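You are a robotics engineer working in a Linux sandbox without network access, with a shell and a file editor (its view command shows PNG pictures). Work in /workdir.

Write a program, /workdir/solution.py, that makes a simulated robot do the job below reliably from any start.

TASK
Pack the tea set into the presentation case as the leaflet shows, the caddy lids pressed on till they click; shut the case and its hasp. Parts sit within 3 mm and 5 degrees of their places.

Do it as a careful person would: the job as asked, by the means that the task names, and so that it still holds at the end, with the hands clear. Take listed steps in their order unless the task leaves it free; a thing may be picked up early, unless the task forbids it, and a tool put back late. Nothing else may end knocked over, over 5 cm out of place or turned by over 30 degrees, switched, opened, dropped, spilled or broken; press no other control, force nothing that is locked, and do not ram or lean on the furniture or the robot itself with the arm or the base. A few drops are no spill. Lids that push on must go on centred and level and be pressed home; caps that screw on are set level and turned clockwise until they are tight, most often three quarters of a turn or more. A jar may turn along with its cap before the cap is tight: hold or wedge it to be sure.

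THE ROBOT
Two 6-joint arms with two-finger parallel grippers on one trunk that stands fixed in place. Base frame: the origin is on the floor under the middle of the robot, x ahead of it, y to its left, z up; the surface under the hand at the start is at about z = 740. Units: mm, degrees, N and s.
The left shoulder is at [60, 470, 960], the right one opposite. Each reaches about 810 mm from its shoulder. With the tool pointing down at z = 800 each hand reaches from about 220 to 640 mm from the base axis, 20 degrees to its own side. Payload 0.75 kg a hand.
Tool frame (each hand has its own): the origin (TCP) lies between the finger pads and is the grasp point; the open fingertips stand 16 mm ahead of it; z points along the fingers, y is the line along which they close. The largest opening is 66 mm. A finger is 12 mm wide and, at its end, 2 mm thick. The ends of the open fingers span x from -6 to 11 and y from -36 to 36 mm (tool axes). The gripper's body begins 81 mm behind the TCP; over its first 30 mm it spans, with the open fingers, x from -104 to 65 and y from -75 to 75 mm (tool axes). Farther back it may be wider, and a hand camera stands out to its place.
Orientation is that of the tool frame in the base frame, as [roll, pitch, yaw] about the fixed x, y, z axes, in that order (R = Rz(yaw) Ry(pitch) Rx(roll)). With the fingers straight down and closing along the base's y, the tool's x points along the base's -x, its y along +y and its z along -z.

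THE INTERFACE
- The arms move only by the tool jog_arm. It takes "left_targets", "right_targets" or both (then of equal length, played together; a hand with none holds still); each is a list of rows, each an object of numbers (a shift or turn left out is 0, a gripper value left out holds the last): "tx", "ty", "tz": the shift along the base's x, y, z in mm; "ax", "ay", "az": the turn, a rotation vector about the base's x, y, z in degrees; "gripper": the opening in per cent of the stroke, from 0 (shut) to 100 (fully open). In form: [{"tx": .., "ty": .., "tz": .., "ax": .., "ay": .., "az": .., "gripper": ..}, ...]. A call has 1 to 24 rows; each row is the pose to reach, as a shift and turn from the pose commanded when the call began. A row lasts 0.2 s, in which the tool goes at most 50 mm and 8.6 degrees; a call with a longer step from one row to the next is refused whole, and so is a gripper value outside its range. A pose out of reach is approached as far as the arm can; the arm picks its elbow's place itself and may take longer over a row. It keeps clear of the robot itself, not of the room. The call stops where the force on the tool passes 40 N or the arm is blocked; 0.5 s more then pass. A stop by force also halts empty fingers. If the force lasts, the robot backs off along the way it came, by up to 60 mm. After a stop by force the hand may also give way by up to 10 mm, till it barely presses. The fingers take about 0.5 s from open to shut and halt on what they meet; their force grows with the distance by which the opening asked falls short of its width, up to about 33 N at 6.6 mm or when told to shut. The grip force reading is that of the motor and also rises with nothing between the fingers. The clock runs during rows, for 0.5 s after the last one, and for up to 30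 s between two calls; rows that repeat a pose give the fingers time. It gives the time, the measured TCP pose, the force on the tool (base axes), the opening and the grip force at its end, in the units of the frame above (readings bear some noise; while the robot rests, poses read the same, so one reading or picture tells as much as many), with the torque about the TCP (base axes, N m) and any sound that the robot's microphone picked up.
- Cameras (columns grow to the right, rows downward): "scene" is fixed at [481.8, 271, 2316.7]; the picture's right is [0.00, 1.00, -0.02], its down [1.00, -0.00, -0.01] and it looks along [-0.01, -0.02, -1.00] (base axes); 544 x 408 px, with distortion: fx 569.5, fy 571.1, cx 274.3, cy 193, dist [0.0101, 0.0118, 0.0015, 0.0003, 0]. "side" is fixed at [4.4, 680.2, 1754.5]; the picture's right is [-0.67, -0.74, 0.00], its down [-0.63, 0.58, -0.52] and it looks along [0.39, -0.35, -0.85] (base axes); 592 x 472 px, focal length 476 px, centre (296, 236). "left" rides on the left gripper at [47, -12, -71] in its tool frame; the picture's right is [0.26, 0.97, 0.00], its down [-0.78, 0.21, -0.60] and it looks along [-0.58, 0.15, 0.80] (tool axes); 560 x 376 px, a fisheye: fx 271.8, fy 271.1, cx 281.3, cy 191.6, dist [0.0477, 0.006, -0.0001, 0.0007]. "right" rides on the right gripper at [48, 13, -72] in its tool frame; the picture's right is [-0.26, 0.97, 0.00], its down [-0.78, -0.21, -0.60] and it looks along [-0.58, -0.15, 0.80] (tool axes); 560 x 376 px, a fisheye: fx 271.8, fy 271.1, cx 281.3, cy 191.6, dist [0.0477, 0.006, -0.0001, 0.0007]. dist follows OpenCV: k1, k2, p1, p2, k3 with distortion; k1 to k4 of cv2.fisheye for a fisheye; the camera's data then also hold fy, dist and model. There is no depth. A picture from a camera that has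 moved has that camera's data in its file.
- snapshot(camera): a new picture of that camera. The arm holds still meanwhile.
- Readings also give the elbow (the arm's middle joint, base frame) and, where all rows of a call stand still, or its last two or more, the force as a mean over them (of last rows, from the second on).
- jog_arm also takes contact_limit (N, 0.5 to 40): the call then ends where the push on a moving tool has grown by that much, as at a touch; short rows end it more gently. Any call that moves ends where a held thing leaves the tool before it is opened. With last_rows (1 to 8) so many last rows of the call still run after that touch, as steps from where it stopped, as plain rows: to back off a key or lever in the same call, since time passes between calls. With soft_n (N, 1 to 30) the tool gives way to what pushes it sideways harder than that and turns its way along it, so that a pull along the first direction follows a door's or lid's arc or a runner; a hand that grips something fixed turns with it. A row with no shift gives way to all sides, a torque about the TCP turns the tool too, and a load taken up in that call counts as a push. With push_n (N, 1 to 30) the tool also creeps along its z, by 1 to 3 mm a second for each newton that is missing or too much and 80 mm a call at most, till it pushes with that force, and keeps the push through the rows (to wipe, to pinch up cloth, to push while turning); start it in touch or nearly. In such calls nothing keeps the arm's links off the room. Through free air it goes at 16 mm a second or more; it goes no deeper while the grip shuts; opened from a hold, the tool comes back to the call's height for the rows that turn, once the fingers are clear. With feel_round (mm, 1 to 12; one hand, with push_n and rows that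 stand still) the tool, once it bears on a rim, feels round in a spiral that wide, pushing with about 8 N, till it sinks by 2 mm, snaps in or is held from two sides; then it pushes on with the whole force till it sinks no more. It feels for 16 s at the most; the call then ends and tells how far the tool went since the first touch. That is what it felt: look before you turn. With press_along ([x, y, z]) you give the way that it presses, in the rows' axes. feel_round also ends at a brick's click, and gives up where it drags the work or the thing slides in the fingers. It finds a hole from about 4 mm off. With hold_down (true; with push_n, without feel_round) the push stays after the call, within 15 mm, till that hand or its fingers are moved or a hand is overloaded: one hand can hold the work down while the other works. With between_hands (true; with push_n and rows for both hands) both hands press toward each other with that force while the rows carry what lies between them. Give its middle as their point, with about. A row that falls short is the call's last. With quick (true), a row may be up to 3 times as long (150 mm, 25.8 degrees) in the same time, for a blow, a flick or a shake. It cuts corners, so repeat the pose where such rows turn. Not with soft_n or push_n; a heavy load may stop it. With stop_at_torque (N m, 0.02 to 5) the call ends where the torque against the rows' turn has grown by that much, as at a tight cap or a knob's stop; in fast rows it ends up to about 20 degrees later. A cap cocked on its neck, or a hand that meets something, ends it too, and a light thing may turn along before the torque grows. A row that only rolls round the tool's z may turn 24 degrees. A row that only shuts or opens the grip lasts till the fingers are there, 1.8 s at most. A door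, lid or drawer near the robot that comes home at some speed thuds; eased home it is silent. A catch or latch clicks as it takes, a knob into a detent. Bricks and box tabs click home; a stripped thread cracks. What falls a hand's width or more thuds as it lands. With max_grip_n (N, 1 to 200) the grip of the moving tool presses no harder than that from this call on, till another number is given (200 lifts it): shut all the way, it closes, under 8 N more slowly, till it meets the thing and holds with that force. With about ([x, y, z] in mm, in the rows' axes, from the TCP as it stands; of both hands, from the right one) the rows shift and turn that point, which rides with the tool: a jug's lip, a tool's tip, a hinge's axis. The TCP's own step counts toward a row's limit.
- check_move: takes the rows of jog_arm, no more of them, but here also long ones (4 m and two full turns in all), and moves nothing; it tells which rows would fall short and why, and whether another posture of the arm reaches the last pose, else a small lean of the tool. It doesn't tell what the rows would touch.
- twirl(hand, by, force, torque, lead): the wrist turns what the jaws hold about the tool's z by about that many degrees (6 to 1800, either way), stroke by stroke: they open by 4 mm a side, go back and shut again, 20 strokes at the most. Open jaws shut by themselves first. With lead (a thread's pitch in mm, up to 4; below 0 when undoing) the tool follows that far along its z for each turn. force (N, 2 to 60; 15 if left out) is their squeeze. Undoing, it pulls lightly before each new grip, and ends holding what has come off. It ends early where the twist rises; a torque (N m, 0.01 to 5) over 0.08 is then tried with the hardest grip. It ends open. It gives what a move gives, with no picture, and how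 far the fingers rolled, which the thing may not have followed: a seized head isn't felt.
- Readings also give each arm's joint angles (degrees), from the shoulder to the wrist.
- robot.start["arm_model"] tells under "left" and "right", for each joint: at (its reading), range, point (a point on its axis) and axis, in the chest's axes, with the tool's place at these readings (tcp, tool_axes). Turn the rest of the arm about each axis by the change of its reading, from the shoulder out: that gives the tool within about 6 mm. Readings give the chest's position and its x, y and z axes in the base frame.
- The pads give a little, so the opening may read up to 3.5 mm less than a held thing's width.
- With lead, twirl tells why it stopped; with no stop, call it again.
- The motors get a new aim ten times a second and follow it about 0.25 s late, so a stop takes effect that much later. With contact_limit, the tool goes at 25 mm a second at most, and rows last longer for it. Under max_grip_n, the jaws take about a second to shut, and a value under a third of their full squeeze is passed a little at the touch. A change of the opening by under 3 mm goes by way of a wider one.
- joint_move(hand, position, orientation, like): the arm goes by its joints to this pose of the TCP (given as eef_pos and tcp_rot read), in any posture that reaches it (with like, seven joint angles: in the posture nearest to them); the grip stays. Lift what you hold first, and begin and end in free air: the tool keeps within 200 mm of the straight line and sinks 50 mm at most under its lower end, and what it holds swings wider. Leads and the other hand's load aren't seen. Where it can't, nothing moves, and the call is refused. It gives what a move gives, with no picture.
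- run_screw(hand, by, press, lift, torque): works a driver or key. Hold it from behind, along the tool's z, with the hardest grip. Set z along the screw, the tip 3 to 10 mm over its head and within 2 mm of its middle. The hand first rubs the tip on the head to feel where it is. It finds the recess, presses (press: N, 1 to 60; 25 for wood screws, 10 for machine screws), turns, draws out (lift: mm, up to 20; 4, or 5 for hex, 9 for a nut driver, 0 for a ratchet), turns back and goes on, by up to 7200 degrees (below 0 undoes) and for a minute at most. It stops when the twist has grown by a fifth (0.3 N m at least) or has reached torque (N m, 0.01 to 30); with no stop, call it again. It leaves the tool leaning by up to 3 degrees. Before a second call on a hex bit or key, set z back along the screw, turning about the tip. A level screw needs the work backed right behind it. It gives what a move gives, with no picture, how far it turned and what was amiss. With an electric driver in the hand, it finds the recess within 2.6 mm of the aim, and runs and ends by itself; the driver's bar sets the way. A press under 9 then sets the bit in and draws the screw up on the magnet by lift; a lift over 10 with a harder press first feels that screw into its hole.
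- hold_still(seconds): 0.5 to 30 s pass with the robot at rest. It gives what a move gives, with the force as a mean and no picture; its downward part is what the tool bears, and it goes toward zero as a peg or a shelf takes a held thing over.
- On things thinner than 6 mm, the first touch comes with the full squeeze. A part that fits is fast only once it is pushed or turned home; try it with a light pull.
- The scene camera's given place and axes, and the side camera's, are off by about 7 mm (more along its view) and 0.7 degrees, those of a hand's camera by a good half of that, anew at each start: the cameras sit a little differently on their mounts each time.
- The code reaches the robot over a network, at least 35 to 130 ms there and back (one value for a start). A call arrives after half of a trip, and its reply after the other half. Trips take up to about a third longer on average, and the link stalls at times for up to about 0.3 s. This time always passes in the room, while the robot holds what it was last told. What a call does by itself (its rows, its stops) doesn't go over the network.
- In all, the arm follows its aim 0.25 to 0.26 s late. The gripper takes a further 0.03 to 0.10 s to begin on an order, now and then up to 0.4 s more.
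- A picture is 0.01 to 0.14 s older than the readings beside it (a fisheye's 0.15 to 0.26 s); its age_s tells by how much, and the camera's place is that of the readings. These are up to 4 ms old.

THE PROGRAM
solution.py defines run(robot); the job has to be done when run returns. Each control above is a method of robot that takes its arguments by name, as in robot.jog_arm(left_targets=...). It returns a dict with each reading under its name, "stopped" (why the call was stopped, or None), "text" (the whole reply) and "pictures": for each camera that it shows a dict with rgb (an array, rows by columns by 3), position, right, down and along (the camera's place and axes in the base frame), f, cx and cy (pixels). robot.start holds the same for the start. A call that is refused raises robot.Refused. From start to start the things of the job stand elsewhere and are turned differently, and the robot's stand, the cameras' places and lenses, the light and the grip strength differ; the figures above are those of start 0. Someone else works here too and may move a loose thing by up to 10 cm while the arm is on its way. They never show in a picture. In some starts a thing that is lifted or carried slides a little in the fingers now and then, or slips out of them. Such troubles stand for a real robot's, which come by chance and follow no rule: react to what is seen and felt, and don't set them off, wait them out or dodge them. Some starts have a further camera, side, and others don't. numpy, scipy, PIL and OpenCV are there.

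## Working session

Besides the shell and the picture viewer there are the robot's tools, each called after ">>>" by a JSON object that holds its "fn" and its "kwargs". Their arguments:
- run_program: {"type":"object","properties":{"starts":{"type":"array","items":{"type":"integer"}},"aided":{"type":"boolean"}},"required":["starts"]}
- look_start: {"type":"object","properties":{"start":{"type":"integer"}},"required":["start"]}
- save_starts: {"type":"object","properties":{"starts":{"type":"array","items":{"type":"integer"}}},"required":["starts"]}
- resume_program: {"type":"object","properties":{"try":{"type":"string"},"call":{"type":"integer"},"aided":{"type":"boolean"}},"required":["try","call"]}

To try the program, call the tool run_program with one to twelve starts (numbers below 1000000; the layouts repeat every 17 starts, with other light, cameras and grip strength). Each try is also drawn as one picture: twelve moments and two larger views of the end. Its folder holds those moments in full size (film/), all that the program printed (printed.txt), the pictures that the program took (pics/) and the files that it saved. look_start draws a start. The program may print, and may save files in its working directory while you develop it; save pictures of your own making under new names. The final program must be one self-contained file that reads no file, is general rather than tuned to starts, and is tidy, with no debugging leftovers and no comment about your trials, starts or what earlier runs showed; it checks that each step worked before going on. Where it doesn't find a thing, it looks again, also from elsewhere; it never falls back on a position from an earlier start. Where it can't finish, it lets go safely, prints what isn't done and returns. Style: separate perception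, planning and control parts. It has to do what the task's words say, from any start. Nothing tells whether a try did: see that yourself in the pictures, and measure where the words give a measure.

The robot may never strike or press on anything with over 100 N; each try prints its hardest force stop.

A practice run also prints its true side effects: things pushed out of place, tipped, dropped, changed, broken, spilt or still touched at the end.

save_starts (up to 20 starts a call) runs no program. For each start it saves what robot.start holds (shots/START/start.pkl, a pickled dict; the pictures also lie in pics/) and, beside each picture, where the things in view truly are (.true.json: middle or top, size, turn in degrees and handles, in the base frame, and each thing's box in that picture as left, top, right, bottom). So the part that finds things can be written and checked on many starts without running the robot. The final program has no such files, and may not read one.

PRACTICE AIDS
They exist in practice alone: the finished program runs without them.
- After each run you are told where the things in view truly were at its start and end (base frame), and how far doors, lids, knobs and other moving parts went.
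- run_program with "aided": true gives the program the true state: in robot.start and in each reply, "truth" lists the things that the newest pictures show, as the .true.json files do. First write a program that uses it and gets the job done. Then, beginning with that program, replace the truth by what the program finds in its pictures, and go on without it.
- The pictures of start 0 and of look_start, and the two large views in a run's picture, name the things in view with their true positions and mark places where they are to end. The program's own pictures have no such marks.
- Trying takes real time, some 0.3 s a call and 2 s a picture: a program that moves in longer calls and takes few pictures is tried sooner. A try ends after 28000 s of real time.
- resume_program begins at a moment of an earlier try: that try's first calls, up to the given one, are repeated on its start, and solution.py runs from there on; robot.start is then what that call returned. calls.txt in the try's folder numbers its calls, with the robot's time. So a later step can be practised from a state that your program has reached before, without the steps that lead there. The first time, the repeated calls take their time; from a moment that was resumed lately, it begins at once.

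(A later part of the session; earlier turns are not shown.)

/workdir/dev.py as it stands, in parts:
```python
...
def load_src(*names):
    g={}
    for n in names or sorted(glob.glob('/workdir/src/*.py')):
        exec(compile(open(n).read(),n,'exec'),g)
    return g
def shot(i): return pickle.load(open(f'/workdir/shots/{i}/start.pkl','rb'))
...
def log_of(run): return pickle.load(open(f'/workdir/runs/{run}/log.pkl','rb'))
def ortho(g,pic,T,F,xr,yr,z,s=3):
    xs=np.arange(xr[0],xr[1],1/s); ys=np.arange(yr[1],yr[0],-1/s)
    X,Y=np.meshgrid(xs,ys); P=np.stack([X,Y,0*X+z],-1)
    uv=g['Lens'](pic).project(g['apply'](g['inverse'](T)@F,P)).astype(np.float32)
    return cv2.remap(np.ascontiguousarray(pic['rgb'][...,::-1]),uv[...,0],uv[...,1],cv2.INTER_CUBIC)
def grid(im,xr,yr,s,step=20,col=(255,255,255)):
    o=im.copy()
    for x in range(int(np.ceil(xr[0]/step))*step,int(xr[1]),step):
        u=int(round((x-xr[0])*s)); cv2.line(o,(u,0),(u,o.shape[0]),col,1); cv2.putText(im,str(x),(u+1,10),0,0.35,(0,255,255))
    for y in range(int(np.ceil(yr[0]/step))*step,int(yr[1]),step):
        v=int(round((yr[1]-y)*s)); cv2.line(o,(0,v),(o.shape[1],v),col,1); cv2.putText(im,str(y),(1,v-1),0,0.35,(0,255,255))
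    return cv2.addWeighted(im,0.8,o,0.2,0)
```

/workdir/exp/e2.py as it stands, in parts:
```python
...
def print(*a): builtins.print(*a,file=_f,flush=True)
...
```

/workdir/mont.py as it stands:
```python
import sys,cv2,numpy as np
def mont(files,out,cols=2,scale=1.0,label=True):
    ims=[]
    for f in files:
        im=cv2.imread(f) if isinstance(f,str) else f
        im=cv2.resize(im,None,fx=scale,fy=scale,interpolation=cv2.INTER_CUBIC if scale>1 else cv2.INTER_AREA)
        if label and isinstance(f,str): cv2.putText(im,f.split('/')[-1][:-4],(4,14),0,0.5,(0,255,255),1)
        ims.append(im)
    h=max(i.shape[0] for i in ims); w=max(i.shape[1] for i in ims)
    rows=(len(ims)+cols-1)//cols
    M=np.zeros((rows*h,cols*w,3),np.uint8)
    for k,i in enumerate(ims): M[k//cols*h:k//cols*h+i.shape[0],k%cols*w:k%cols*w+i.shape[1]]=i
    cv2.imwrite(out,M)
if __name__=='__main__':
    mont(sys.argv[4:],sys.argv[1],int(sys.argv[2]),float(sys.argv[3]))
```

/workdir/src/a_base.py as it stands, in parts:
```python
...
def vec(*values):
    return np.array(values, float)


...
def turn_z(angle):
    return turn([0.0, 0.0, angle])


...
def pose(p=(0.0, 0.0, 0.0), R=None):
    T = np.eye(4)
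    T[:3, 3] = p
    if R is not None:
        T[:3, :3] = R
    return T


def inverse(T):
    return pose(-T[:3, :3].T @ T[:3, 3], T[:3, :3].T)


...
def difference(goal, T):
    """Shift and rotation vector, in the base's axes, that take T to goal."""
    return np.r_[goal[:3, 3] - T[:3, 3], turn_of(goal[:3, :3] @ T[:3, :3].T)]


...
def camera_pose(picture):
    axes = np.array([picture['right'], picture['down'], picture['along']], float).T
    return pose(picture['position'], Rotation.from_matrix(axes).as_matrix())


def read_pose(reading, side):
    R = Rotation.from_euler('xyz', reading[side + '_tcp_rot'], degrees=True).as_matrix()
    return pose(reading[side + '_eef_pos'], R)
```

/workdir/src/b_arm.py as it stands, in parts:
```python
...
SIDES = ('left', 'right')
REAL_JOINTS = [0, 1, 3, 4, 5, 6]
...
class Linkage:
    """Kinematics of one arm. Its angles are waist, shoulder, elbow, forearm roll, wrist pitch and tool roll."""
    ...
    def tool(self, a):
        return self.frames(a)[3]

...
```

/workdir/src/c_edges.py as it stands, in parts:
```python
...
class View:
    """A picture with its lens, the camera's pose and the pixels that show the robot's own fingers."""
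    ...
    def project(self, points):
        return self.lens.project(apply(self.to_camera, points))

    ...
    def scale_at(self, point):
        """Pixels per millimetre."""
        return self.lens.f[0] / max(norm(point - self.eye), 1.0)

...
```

>>> {"fn": "run_program", "kwargs": {"starts": [0,4,7,8,16,5], "aided": true}}

```text
start 0: the program ran to its end; ended at 91 s after 69 calls; force stops 0; side effects: none; picture: runs/005_start0/film.png
truly, at the start (base frame, mm): presentation case middle [495.0, 180.0, 762.0], turned -9.0 degrees; teapot middle [343.0, 543.0, 773.0], turned -90.0 degrees; infuser middle [256.0, 389.0, 757.0], turned 88.0 degrees; teapot lid middle [622.0, 674.0, 752.0], turned -16.0 degrees; pitcher middle [424.0, 557.0, 773.0], turned -70.0 degrees; tea sieve middle [494.0, 405.0, 757.0], turned 65.0 degrees; red caddy middle [580.0, 601.0, 777.0], turned -177.0 degrees; green caddy middle [595.0, 396.0, 777.0], turned -166.0 degrees; bamboo saucer middle [328.0, -13.0, 754.0], turned -47.0 degrees; flowered cup middle [619.0, 2.0, 757.0], turned 177.0 degrees; bamboo saucer middle [395.0, -332.0, 747.0], turned -3.0 degrees; flowered cup middle [570.0, -162.0, 765.0], turned -88.0 degrees; bamboo saucer middle [430.0, -61.0, 755.0], turned -90.0 degrees; flowered cup middle [401.0, -224.0, 765.0], turned -98.0 degrees; bamboo saucer middle [381.0, -142.0, 755.0], turned -2.0 degrees; flowered cup middle [684.0, -176.0, 757.0], turned -161.0 degrees
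truly, at the end (base frame, mm): presentation case middle [495.0, 180.0, 762.0], turned -9.0 degrees; teapot middle [343.0, 543.0, 773.0], turned -90.0 degrees; infuser middle [256.0, 389.0, 757.0], turned 88.0 degrees; teapot lid middle [622.0, 674.0, 752.0], turned -16.0 degrees; pitcher middle [424.0, 557.0, 773.0], turned -70.0 degrees; tea sieve middle [494.0, 405.0, 757.0], turned 65.0 degrees; red caddy middle [580.0, 601.0, 777.0], turned -177.0 degrees; green caddy middle [595.0, 396.0, 777.0], turned -166.0 degrees; bamboo saucer middle [328.0, -13.0, 754.0], turned -47.0 degrees; flowered cup middle [619.0, 2.0, 757.0], turned 177.0 degrees; bamboo saucer middle [395.0, -332.0, 747.0], turned -3.0 degrees; flowered cup middle [566.0, -163.0, 765.0], turned -79.0 degrees; bamboo saucer middle [430.0, -61.0, 755.0], turned -90.0 degrees; flowered cup middle [401.0, -224.0, 765.0], turned -98.0 degrees; bamboo saucer middle [381.0, -142.0, 755.0], turned -2.0 degrees; flowered cup middle [662.0, -161.0, 757.0], turned -140.0 degrees

start 4: the program ran to its end; ended at 113 s after 91 calls; force stops 0; side effects: none; picture: runs/005_start4/film.png
truly, at the start (base frame, mm): presentation case middle [544.0, 14.0, 762.0], turned -87.0 degrees; teapot middle [355.0, 380.0, 773.0], turned 176.0 degrees; infuser middle [329.0, 175.0, 756.0], turned -148.0 degrees; teapot lid middle [659.0, 247.0, 760.0], turned 9.0 degrees; pitcher middle [468.0, 525.0, 765.0], turned -10.0 degrees; tea sieve middle [359.0, 91.0, 749.0], turned -154.0 degrees; red caddy middle [450.0, 220.0, 777.0], turned -176.0 degrees; green caddy middle [448.0, 361.0, 777.0], turned -180.0 degrees; bamboo saucer middle [342.0, -76.0, 747.0], turned 111.0 degrees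; flowered cup middle [311.0, -163.0, 759.0], turned -117.0 degrees; bamboo saucer middle [479.0, -321.0, 755.0], turned -110.0 degrees; flowered cup middle [699.0, -421.0, 759.0], turned 57.0 degrees; bamboo saucer middle [452.0, -207.0, 755.0], turned 177.0 degrees; flowered cup middle [607.0, -259.0, 765.0], turned 98.0 degrees; bamboo saucer middle [544.0, -474.0, 747.0], turned -44.0 degrees; flowered cup middle [348.0, -295.0, 765.0], turned -81.0 degrees
truly, at the end (base frame, mm): presentation case middle [544.0, 14.0, 762.0], turned -87.0 degrees; teapot middle [355.0, 380.0, 773.0], turned 176.0 degrees; infuser middle [329.0, 175.0, 756.0], turned -148.0 degrees; teapot lid middle [659.0, 247.0, 760.0], turned 9.0 degrees; pitcher middle [468.0, 525.0, 765.0], turned -10.0 degrees; tea sieve middle [359.0, 91.0, 749.0], turned -154.0 degrees; red caddy middle [450.0, 220.0, 777.0], turned -176.0 degrees; green caddy middle [448.0, 361.0, 777.0], turned -180.0 degrees; bamboo saucer middle [342.0, -76.0, 747.0], turned 111.0 degrees; flowered cup middle [311.0, -163.0, 759.0], turned -117.0 degrees; bamboo saucer middle [479.0, -321.0, 755.0], turned -110.0 degrees; flowered cup middle [699.0, -421.0, 759.0], turned 57.0 degrees; bamboo saucer middle [452.0, -207.0, 755.0], turned 177.0 degrees; flowered cup middle [607.0, -259.0, 765.0], turned 98.0 degrees; bamboo saucer middle [544.0, -474.0, 747.0], turned -44.0 degrees; flowered cup middle [348.0, -295.0, 765.0], turned -81.0 degrees

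start 7: the program ran to its end; ended at 92 s after 75 calls; force stops 0; side effects: none; picture: runs/005_start7/film.png
truly, at the start (base frame, mm): presentation case middle [551.0, 23.0, 762.0], turned 21.0 degrees; teapot middle [312.0, 347.0, 773.0], turned -179.0 degrees; infuser middle [295.0, 175.0, 759.0], turned 28.0 degrees; teapot lid middle [301.0, 115.0, 752.0], turned 34.0 degrees; pitcher middle [333.0, 489.0, 769.0], turned 39.0 degrees; tea sieve middle [587.0, 526.0, 749.0], turned -126.0 degrees; red caddy middle [468.0, 358.0, 777.0], turned -55.0 degrees; green caddy middle [537.0, 277.0, 777.0], turned 105.0 degrees; bamboo saucer middle [294.0, -20.0, 747.0], turned -131.0 degrees; flowered cup middle [441.0, -273.0, 765.0], turned 95.0 degrees; bamboo saucer middle [432.0, -180.0, 755.0], turned -5.0 degrees; flowered cup middle [270.0, -354.0, 760.0], turned -131.0 degrees; bamboo saucer middle [716.0, -321.0, 747.0], turned -174.0 degrees; flowered cup middle [531.0, -303.0, 765.0], turned 88.0 degrees; bamboo saucer middle [372.0, -436.0, 754.0], turned 165.0 degrees; flowered cup middle [325.0, -229.0, 765.0], turned -146.0 degrees
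truly, at the end (base frame, mm): presentation case middle [551.0, 23.0, 762.0], turned 21.0 degrees; teapot middle [312.0, 347.0, 773.0], turned -179.0 degrees; infuser middle [295.0, 175.0, 759.0], turned 28.0 degrees; teapot lid middle [301.0, 115.0, 752.0], turned 34.0 degrees; pitcher middle [333.0, 489.0, 769.0], turned 39.0 degrees; tea sieve middle [587.0, 526.0, 749.0], turned -126.0 degrees; red caddy middle [468.0, 358.0, 777.0], turned -55.0 degrees; green caddy middle [537.0, 277.0, 777.0], turned 105.0 degrees; bamboo saucer middle [294.0, -20.0, 747.0], turned -131.0 degrees; flowered cup middle [441.0, -273.0, 765.0], turned 95.0 degrees; bamboo saucer middle [432.0, -180.0, 755.0], turned -5.0 degrees; flowered cup middle [270.0, -354.0, 760.0], turned -131.0 degrees; bamboo saucer middle [716.0, -321.0, 747.0], turned -174.0 degrees; flowered cup middle [531.0, -303.0, 765.0], turned 88.0 degrees; bamboo saucer middle [372.0, -436.0, 754.0], turned 165.0 degrees; flowered cup middle [325.0, -229.0, 765.0], turned -146.0 degrees

start 8: the program ran to its end; ended at 96 s after 79 calls; force stops 0; side effects: none; picture: runs/005_start8/film.png
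truly, at the start (base frame, mm): presentation case middle [482.0, 10.0, 762.0], turned -175.0 degrees; teapot middle [278.0, 377.0, 770.0], turned -99.0 degrees; infuser middle [304.0, 240.0, 764.0], turned -138.0 degrees; teapot lid middle [392.0, 204.0, 757.0], turned -66.0 degrees; pitcher middle [524.0, 514.0, 765.0], turned -174.0 degrees; tea sieve middle [600.0, 273.0, 757.0], turned -17.0 degrees; red caddy middle [397.0, 419.0, 777.0], turned 86.0 degrees; green caddy middle [514.0, 378.0, 777.0], turned 132.0 degrees; bamboo saucer middle [319.0, -221.0, 755.0], turned -170.0 degrees; flowered cup middle [560.0, -418.0, 765.0], turned 81.0 degrees; bamboo saucer middle [341.0, -317.0, 755.0], turned 83.0 degrees; flowered cup middle [569.0, -341.0, 765.0], turned 34.0 degrees; bamboo saucer middle [537.0, -208.0, 755.0], turned 59.0 degrees; flowered cup middle [364.0, -487.0, 757.0], turned 111.0 degrees; bamboo saucer middle [459.0, -369.0, 755.0], turned -15.0 degrees; flowered cup middle [725.0, -252.0, 757.0], turned 93.0 degrees
truly, at the end (base frame, mm): presentation case middle [482.0, 10.0, 762.0], turned -175.0 degrees; teapot middle [278.0, 377.0, 770.0], turned -99.0 degrees; infuser middle [304.0, 240.0, 764.0], turned -138.0 degrees; teapot lid middle [392.0, 204.0, 757.0], turned -66.0 degrees; pitcher middle [524.0, 514.0, 765.0], turned -174.0 degrees; tea sieve middle [600.0, 273.0, 757.0], turned -17.0 degrees; red caddy middle [397.0, 419.0, 777.0], turned 86.0 degrees; green caddy middle [514.0, 378.0, 777.0], turned 132.0 degrees; bamboo saucer middle [319.0, -221.0, 755.0], turned -170.0 degrees; flowered cup middle [560.0, -418.0, 765.0], turned 81.0 degrees; bamboo saucer middle [341.0, -317.0, 755.0], turned 83.0 degrees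; flowered cup middle [569.0, -341.0, 765.0], turned 34.0 degrees; bamboo saucer middle [537.0, -208.0, 755.0], turned 59.0 degrees; flowered cup middle [364.0, -487.0, 757.0], turned 111.0 degrees; bamboo saucer middle [459.0, -369.0, 755.0], turned -15.0 degrees; flowered cup middle [725.0, -252.0, 757.0], turned 93.0 degrees

start 16: the program ran to its end; ended at 92 s after 71 calls; force stops 0; side effects: none; picture: runs/005_start16/film.png
truly, at the start (base frame, mm): presentation case middle [651.0, -146.0, 762.0], turned -178.0 degrees; teapot middle [281.0, 314.0, 770.0], turned 99.0 degrees; infuser middle [321.0, -68.0, 756.0], turned -50.0 degrees; teapot lid middle [333.0, 217.0, 760.0], turned 6.0 degrees; pitcher middle [511.0, 318.0, 773.0], turned 63.0 degrees; tea sieve middle [329.0, 63.0, 757.0], turned -134.0 degrees; red caddy middle [481.0, 123.0, 777.0], turned 23.0 degrees; green caddy middle [621.0, 17.0, 769.0], turned -68.0 degrees; bamboo saucer middle [325.0, -162.0, 747.0], turned 98.0 degrees; flowered cup middle [548.0, -425.0, 765.0], turned -10.0 degrees; bamboo saucer middle [409.0, -631.0, 751.0], turned 66.0 degrees; flowered cup middle [781.0, -419.0, 757.0], turned -21.0 degrees; bamboo saucer middle [282.0, -528.0, 755.0], turned -49.0 degrees; flowered cup middle [296.0, -341.0, 765.0], turned -86.0 degrees; bamboo saucer middle [408.0, -513.0, 755.0], turned 172.0 degrees; flowered cup middle [529.0, -569.0, 765.0], turned 128.0 degrees
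truly, at the end (base frame, mm): presentation case middle [651.0, -146.0, 762.0], turned -178.0 degrees; teapot middle [281.0, 314.0, 770.0], turned 99.0 degrees; infuser middle [321.0, -68.0, 756.0], turned -50.0 degrees; teapot lid middle [333.0, 217.0, 760.0], turned 6.0 degrees; pitcher middle [511.0, 318.0, 773.0], turned 63.0 degrees; tea sieve middle [329.0, 63.0, 757.0], turned -134.0 degrees; red caddy middle [481.0, 123.0, 777.0], turned 23.0 degrees; green caddy middle [621.0, 17.0, 769.0], turned -68.0 degrees; bamboo saucer middle [325.0, -162.0, 747.0], turned 98.0 degrees; flowered cup middle [548.0, -425.0, 765.0], turned -10.0 degrees; bamboo saucer middle [409.0, -631.0, 751.0], turned 66.0 degrees; flowered cup middle [781.0, -419.0, 757.0], turned -21.0 degrees; bamboo saucer middle [282.0, -528.0, 755.0], turned -49.0 degrees; flowered cup middle [296.0, -341.0, 765.0], turned -86.0 degrees; bamboo saucer middle [408.0, -513.0, 755.0], turned 172.0 degrees; flowered cup middle [529.0, -569.0, 765.0], turned 128.0 degrees

start 5: the program ran to its end; ended at 86 s after 69 calls; force stops 0; side effects: none; picture: runs/005_start5/film.png
truly, at the start (base frame, mm): presentation case middle [502.0, 116.0, 762.0], turned -21.0 degrees; teapot middle [324.0, 444.0, 773.0], turned -74.0 degrees; infuser middle [278.0, 329.0, 760.0], turned -44.0 degrees; teapot lid middle [467.0, 332.0, 760.0], turned 111.0 degrees; pitcher middle [433.0, 626.0, 765.0], turned 110.0 degrees; tea sieve middle [540.0, 628.0, 749.0], turned 158.0 degrees; red caddy middle [496.0, 416.0, 777.0], turned 72.0 degrees; green caddy middle [592.0, 417.0, 777.0], turned -77.0 degrees; bamboo saucer middle [378.0, -112.0, 755.0], turned 168.0 degrees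; flowered cup middle [660.0, -206.0, 759.0], turned 91.0 degrees; bamboo saucer middle [338.0, -236.0, 755.0], turned 116.0 degrees; flowered cup middle [561.0, -220.0, 765.0], turned 142.0 degrees; bamboo saucer middle [587.0, -306.0, 755.0], turned 145.0 degrees; flowered cup middle [640.0, -97.0, 757.0], turned 77.0 degrees; bamboo saucer middle [463.0, -264.0, 755.0], turned -52.0 degrees; flowered cup middle [378.0, -387.0, 757.0], turned -65.0 degrees
truly, at the end (base frame, mm): presentation case middle [502.0, 116.0, 762.0], turned -21.0 degrees; teapot middle [324.0, 444.0, 773.0], turned -74.0 degrees; infuser middle [278.0, 329.0, 760.0], turned -44.0 degrees; teapot lid middle [467.0, 332.0, 760.0], turned 111.0 degrees; pitcher middle [433.0, 626.0, 765.0], turned 110.0 degrees; tea sieve middle [540.0, 628.0, 749.0], turned 158.0 degrees; red caddy middle [496.0, 416.0, 777.0], turned 72.0 degrees; green caddy middle [592.0, 417.0, 777.0], turned -77.0 degrees; bamboo saucer middle [378.0, -112.0, 755.0], turned 168.0 degrees; flowered cup middle [660.0, -206.0, 759.0], turned 91.0 degrees; bamboo saucer middle [338.0, -236.0, 755.0], turned 116.0 degrees; flowered cup middle [561.0, -220.0, 765.0], turned 142.0 degrees; bamboo saucer middle [587.0, -306.0, 755.0], turned 145.0 degrees; flowered cup middle [640.0, -97.0, 757.0], turned 77.0 degrees; bamboo saucer middle [463.0, -264.0, 755.0], turned -52.0 degrees; flowered cup middle [378.0, -387.0, 757.0], turned -65.0 degrees
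```

```bash
cd /workdir; ./py -c "
from dev import *; g=load_src(); globals().update(g)
from mont import mont
ims={}
for st in (0,4,7,8,16,5):
    for l in log_of(f'005_start{st}'):
        if 'target' in l:
            p=l['pictures'][l['side']]; v=View(p); t=l['target']
            u=v.project(vec(*t['centre'])); r=int(46*v.scale_at(vec(*t['centre']))*(1.4 if t['name']=='teapot' else 1))
            im=cv2.getRectSubPix(np.ascontiguousarray(p['rgb'][...,::-1]),(2*r,2*r),(float(u[0]),float(u[1])))
            ims.setdefault(t['name'],[]).append(cv2.resize(im,(230,230),interpolation=cv2.INTER_CUBIC)[::-1,::-1])
print({k:len(v) for k,v in ims.items()})
mont(sum([ims[k][:8]+[np.zeros((9,9,3),np.uint8)]*max(0,8-len(ims[k])) for k in ('teapot','infuser','teapot lid','pitcher','tea sieve','red caddy')],[])+ims['flowered cup'][4:12]+ims['bamboo saucer'][:8],'v/a.png',8,1)
"
```

```text
{'pitcher': 12, 'red caddy': 10, 'teapot': 10, 'teapot lid': 8, 'bamboo saucer': 41, 'flowered cup': 40, 'tea sieve': 10, 'infuser': 6, 'green caddy': 5}
```

View /workdir/v/a.png

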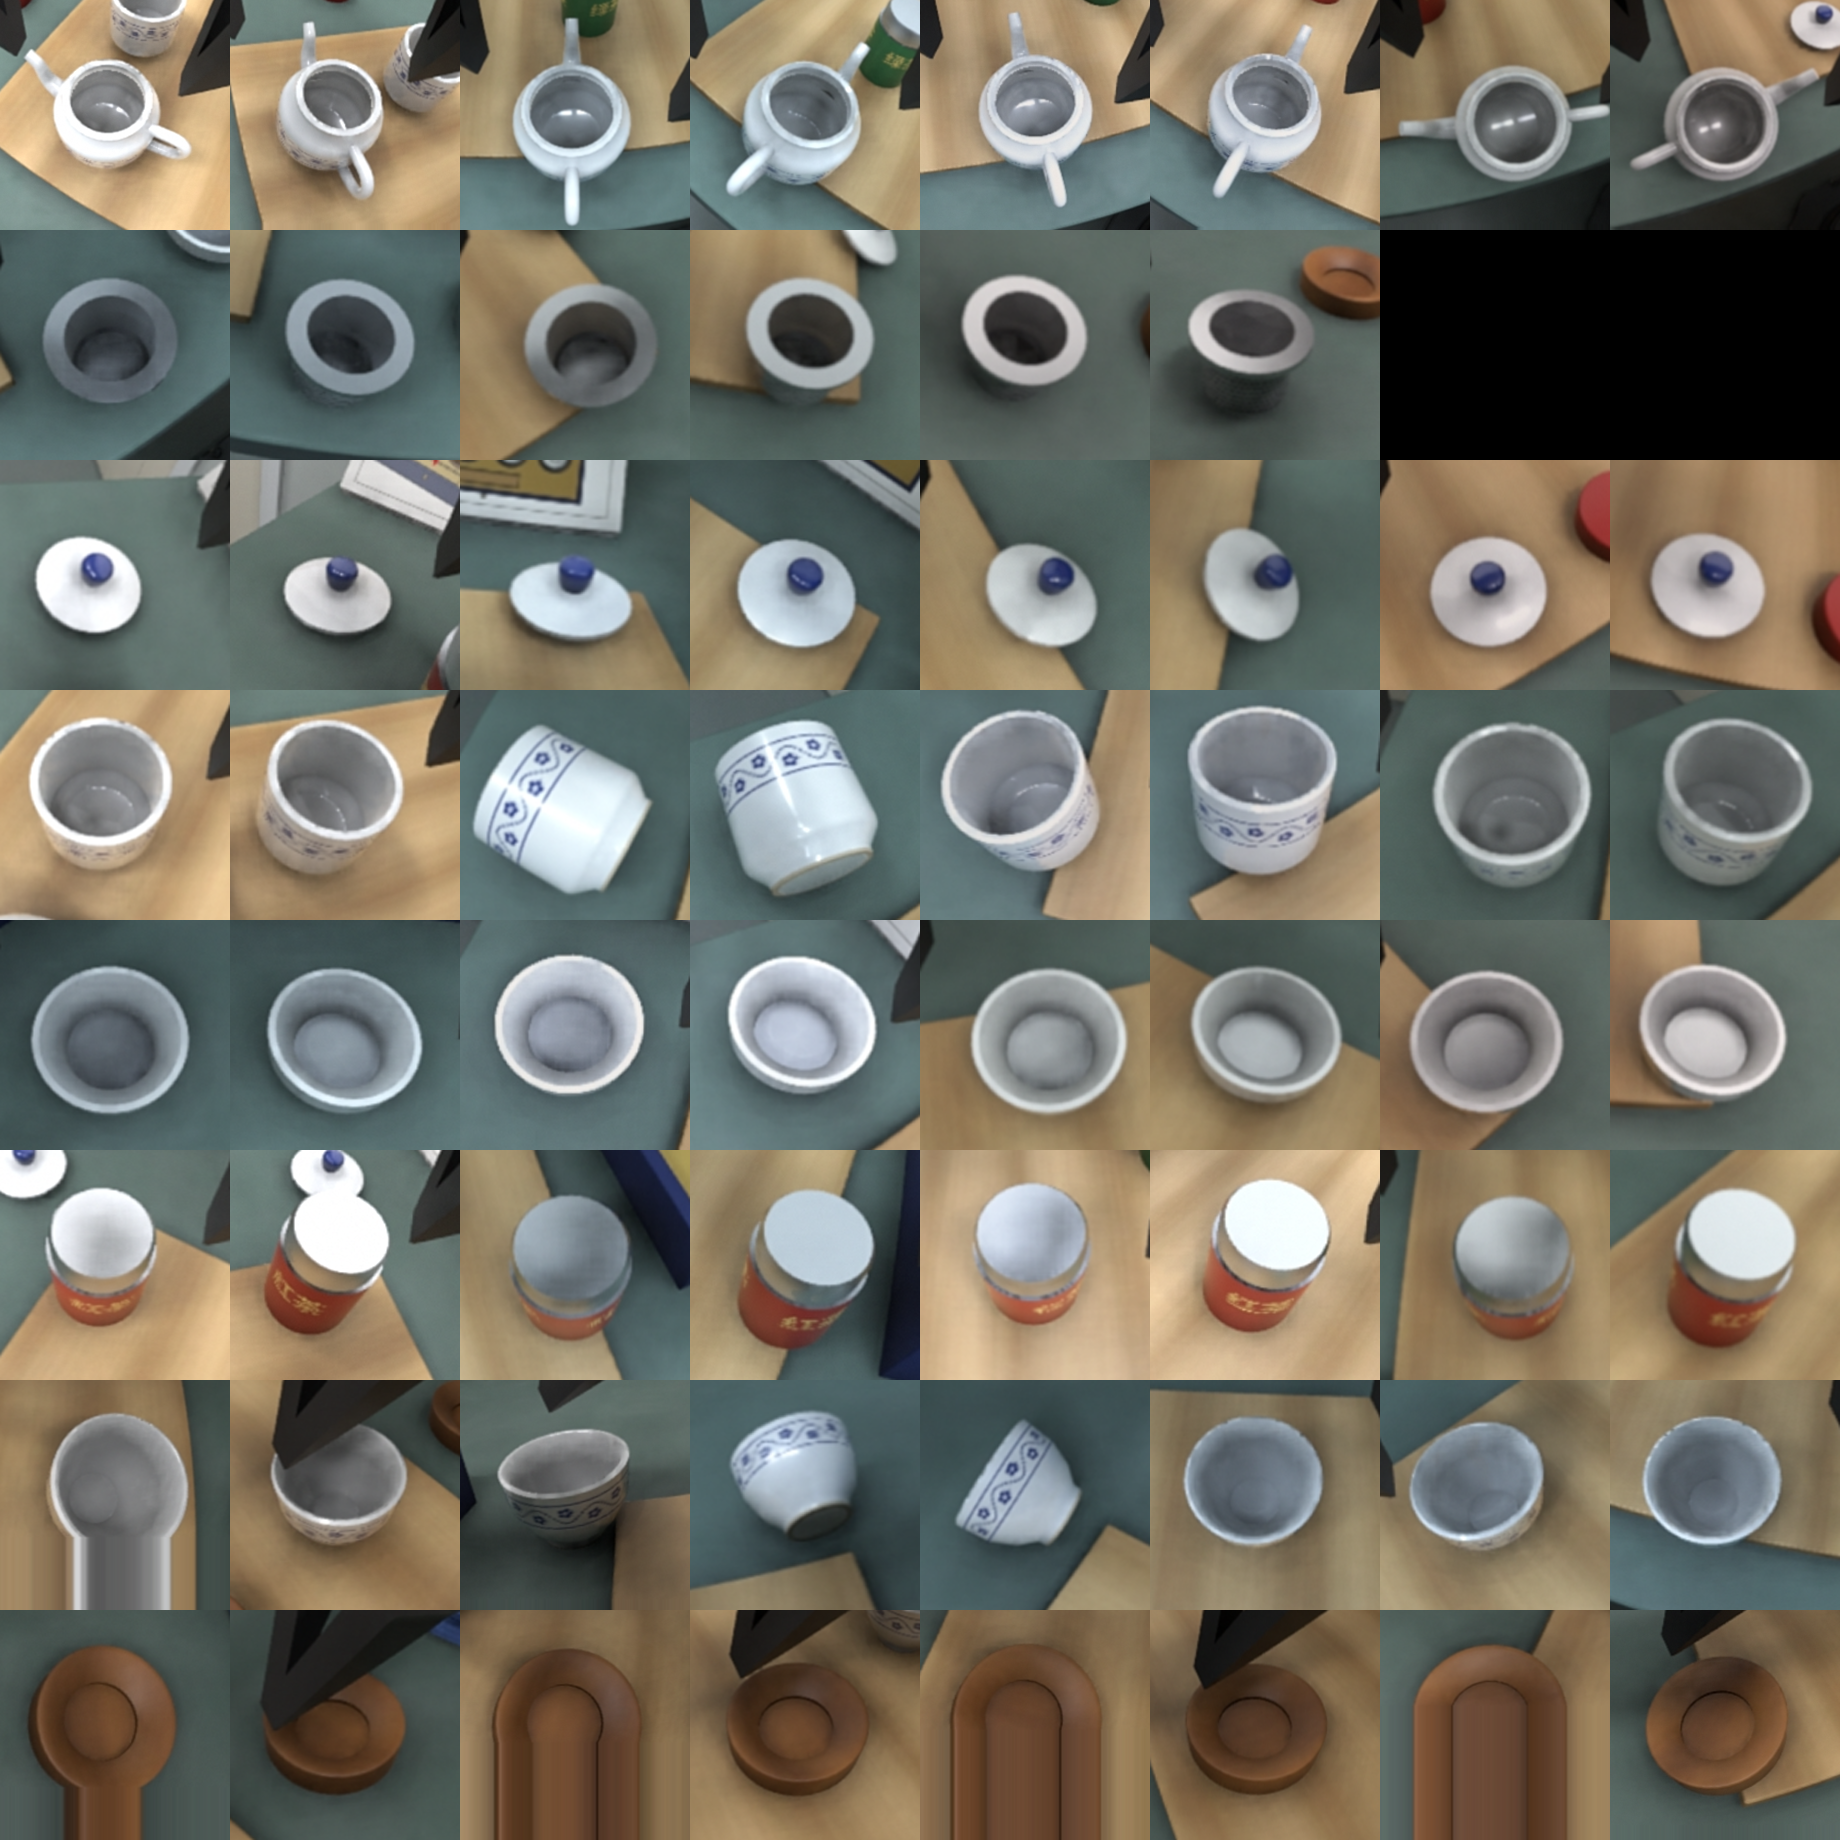

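```bash
cd /workdir; ./py -c "
from dev import *; g=load_src(); globals().update(g)
from mont import mont
for run in ('005_start0','005_start4','005_start8','004_start9'):
  L=log_of(run)
  for side in SIDES:
    K=Linkage(L[0],side)
    S=[l for l in L if l['kind']=='snap' and side in l['pictures']]
    X=np.array([difference(inverse(l['read'])@camera_pose(l['pictures'][side]),pose(R=(inverse(S[0]['read'])@camera_pose(S[0]['pictures'][side]))[:3,:3])) for l in S])
    Y=np.array([(inverse(K.tool(np.array(l['q'])[REAL_JOINTS]*K.signs))@camera_pose(l['pictures'][side]))[:3,3] for l in S])
    print(run,side,len(S),X.mean(0)[:3],X.std(0),'fk',Y.mean(0),Y.std(0),'start',(inverse(read_pose(L[0],side))@camera_pose(L[0]['pictures'][side]))[:3,3])
ims=[]
for st in (0,4,16,7):
    p=[l for l in log_of(f'005_start{st}') if l['kind']=='snap'][0]['pictures']['scene']
    ims.append(grid(ortho(g,p,camera_pose(p),pose(R=turn_z(-90)),(-800,760),(120,950),748,0.6),(-800,760),(120,950),0.6,100))
mont(ims,'v/a.png',2,1)
"
```

```text
005_start0 left 10 [ 47.18 -11.87 -69.39] [0.21 0.17 0.17 0.04 0.03 0.03] fk [ 47.05 -12.06 -69.4 ] [0.2  0.19 0.21] start [ 47.53 -12.08 -69.53]
005_start0 right 21 [ 47.92  11.39 -71.75] [0.48 0.26 0.19 0.04 0.03 0.03] fk [ 47.92  11.37 -71.62] [0.45 0.35 0.24] start [ 47.48  11.76 -71.76]
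005_start4 left 20 [ 48.68 -13.03 -71.23] [0.32 0.21 0.2  0.03 0.03 0.02] fk [ 48.6  -13.08 -71.25] [0.33 0.23 0.25] start [ 48.4  -13.12 -71.24]
005_start4 right 22 [ 47.89  13.74 -71.7 ] [0.51 0.29 0.23 0.03 0.03 0.03] fk [ 47.92  13.84 -71.69] [0.64 0.34 0.25] start [ 47.98  13.92 -71.93]
005_start8 left 19 [ 48.72 -12.95 -70.92] [0.2  0.26 0.15 0.03 0.02 0.03] fk [ 48.64 -13.09 -71.06] [0.29 0.36 0.18] start [ 48.79 -13.48 -71.09]
005_start8 right 17 [ 47.89  14.04 -71.48] [0.61 0.16 0.28 0.04 0.03 0.04] fk [ 47.87  14.22 -71.46] [0.53 0.27 0.34] start [ 47.9   13.93 -71.63]
004_start9 left 9 [ 47.99 -12.91 -70.93] [0.3  0.3  0.16 0.03 0.03 0.03] fk [ 47.9 -12.9 -70.9] [0.31 0.28 0.22] start [ 47.77 -13.18 -71.07]
004_start9 right 9 [ 48.28  14.18 -71.71] [0.67 0.23 0.11 0.04 0.05 0.03] fk [ 48.29  14.11 -71.52] [0.67 0.28 0.18] start [ 49.33  13.64 -71.53]
```

View /workdir/v/a.png

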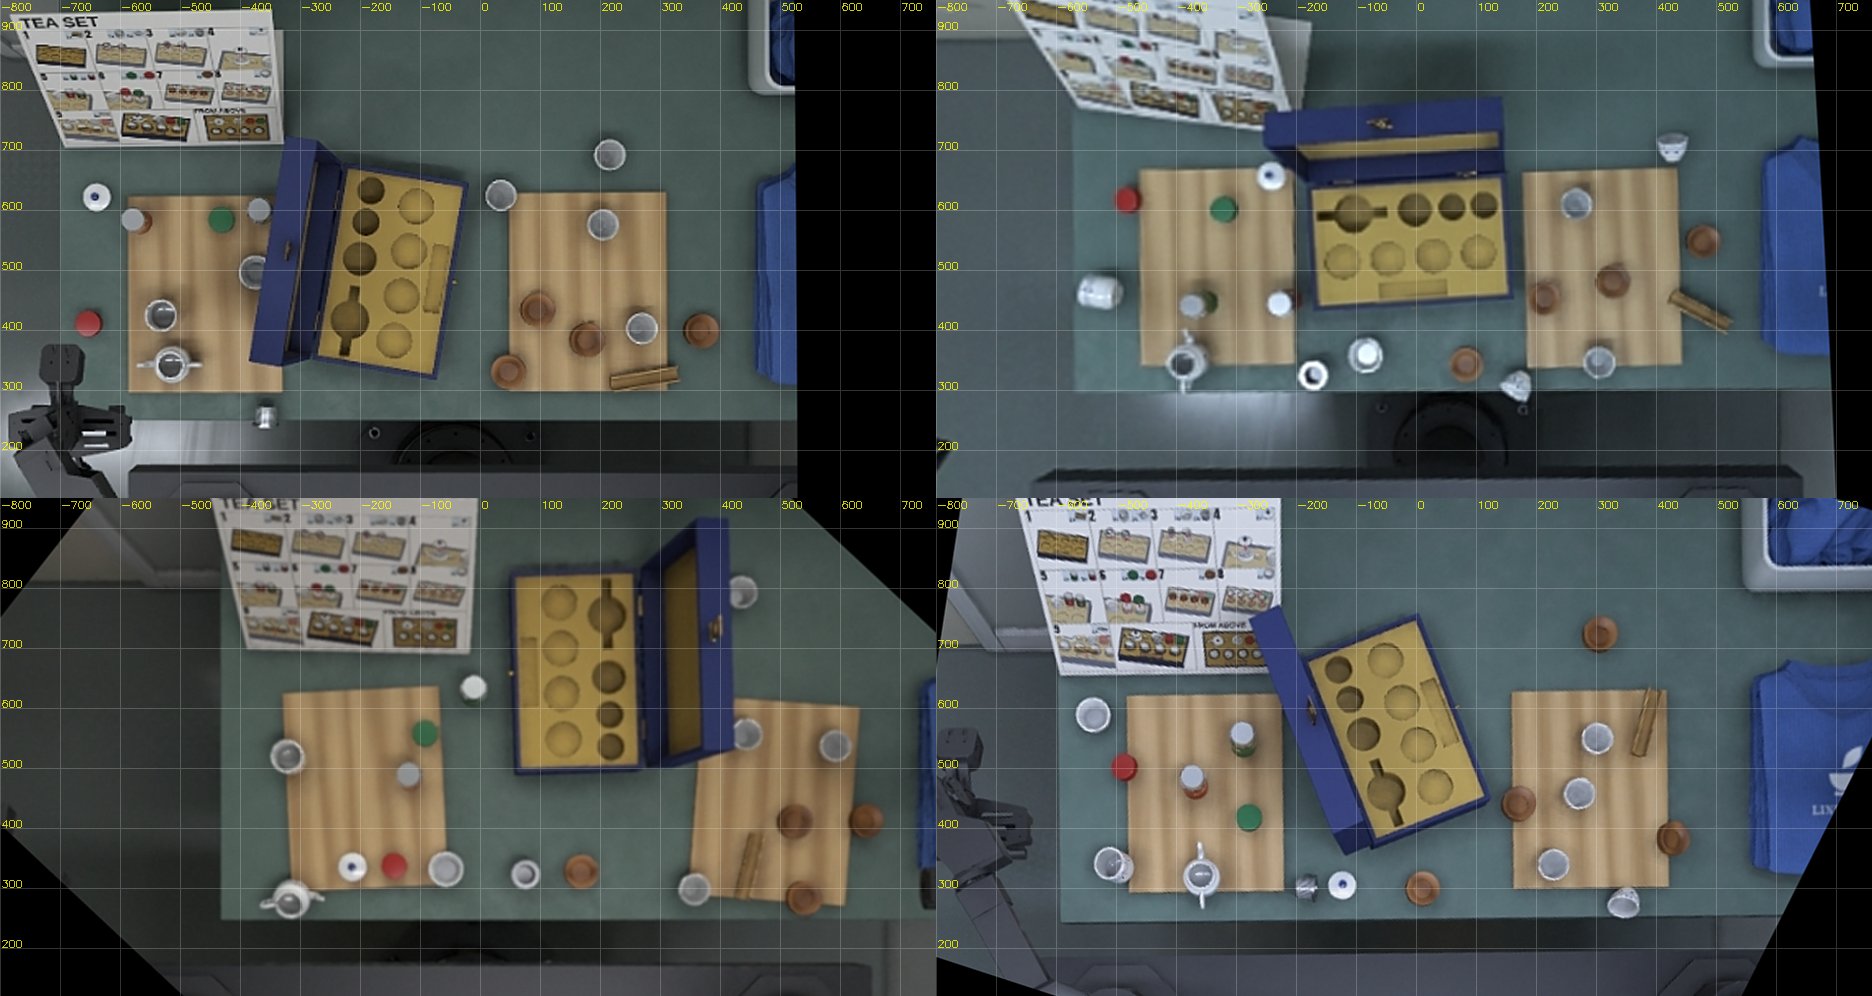

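```bash
cd /workdir; cat > exp/col0.py <<'EOF'
from dev import *; g=load_src(); globals().update(g)
from mont import mont
def chroma(im):
    l=np.log(im+2.0); return l[...,0]-l[...,1],l[...,2]-l[...,1]
ims=[]
for i in (0,3,5,8,11,16):
    s=shot(i)
    for c in ('scene','left','right'):
        im=cv2.GaussianBlur(s['pictures'][c]['rgb'].astype(np.float32),(0,0),0.8)
        u,v=chroma(im); ok=im.max(2)>45
        H=np.histogram2d(v[ok],u[ok],bins=(250,200),range=((-1.5,1.0),(-1.0,1.0)))[0]
        H=cv2.applyColorMap(np.uint8(np.clip(np.log1p(cv2.GaussianBlur(H,(0,0),0.7))*40,0,255)),cv2.COLORMAP_INFERNO)
        H=cv2.resize(H,None,fx=1.5,fy=1.5)
        for k in range(0,400,75): H[k%375,:]|=60; H[:,k%300]|=60
        ims.append(H)
mont(ims,'v/a.png',6,1)
EOF
./py exp/col0.py
```

```text
(no output)
```

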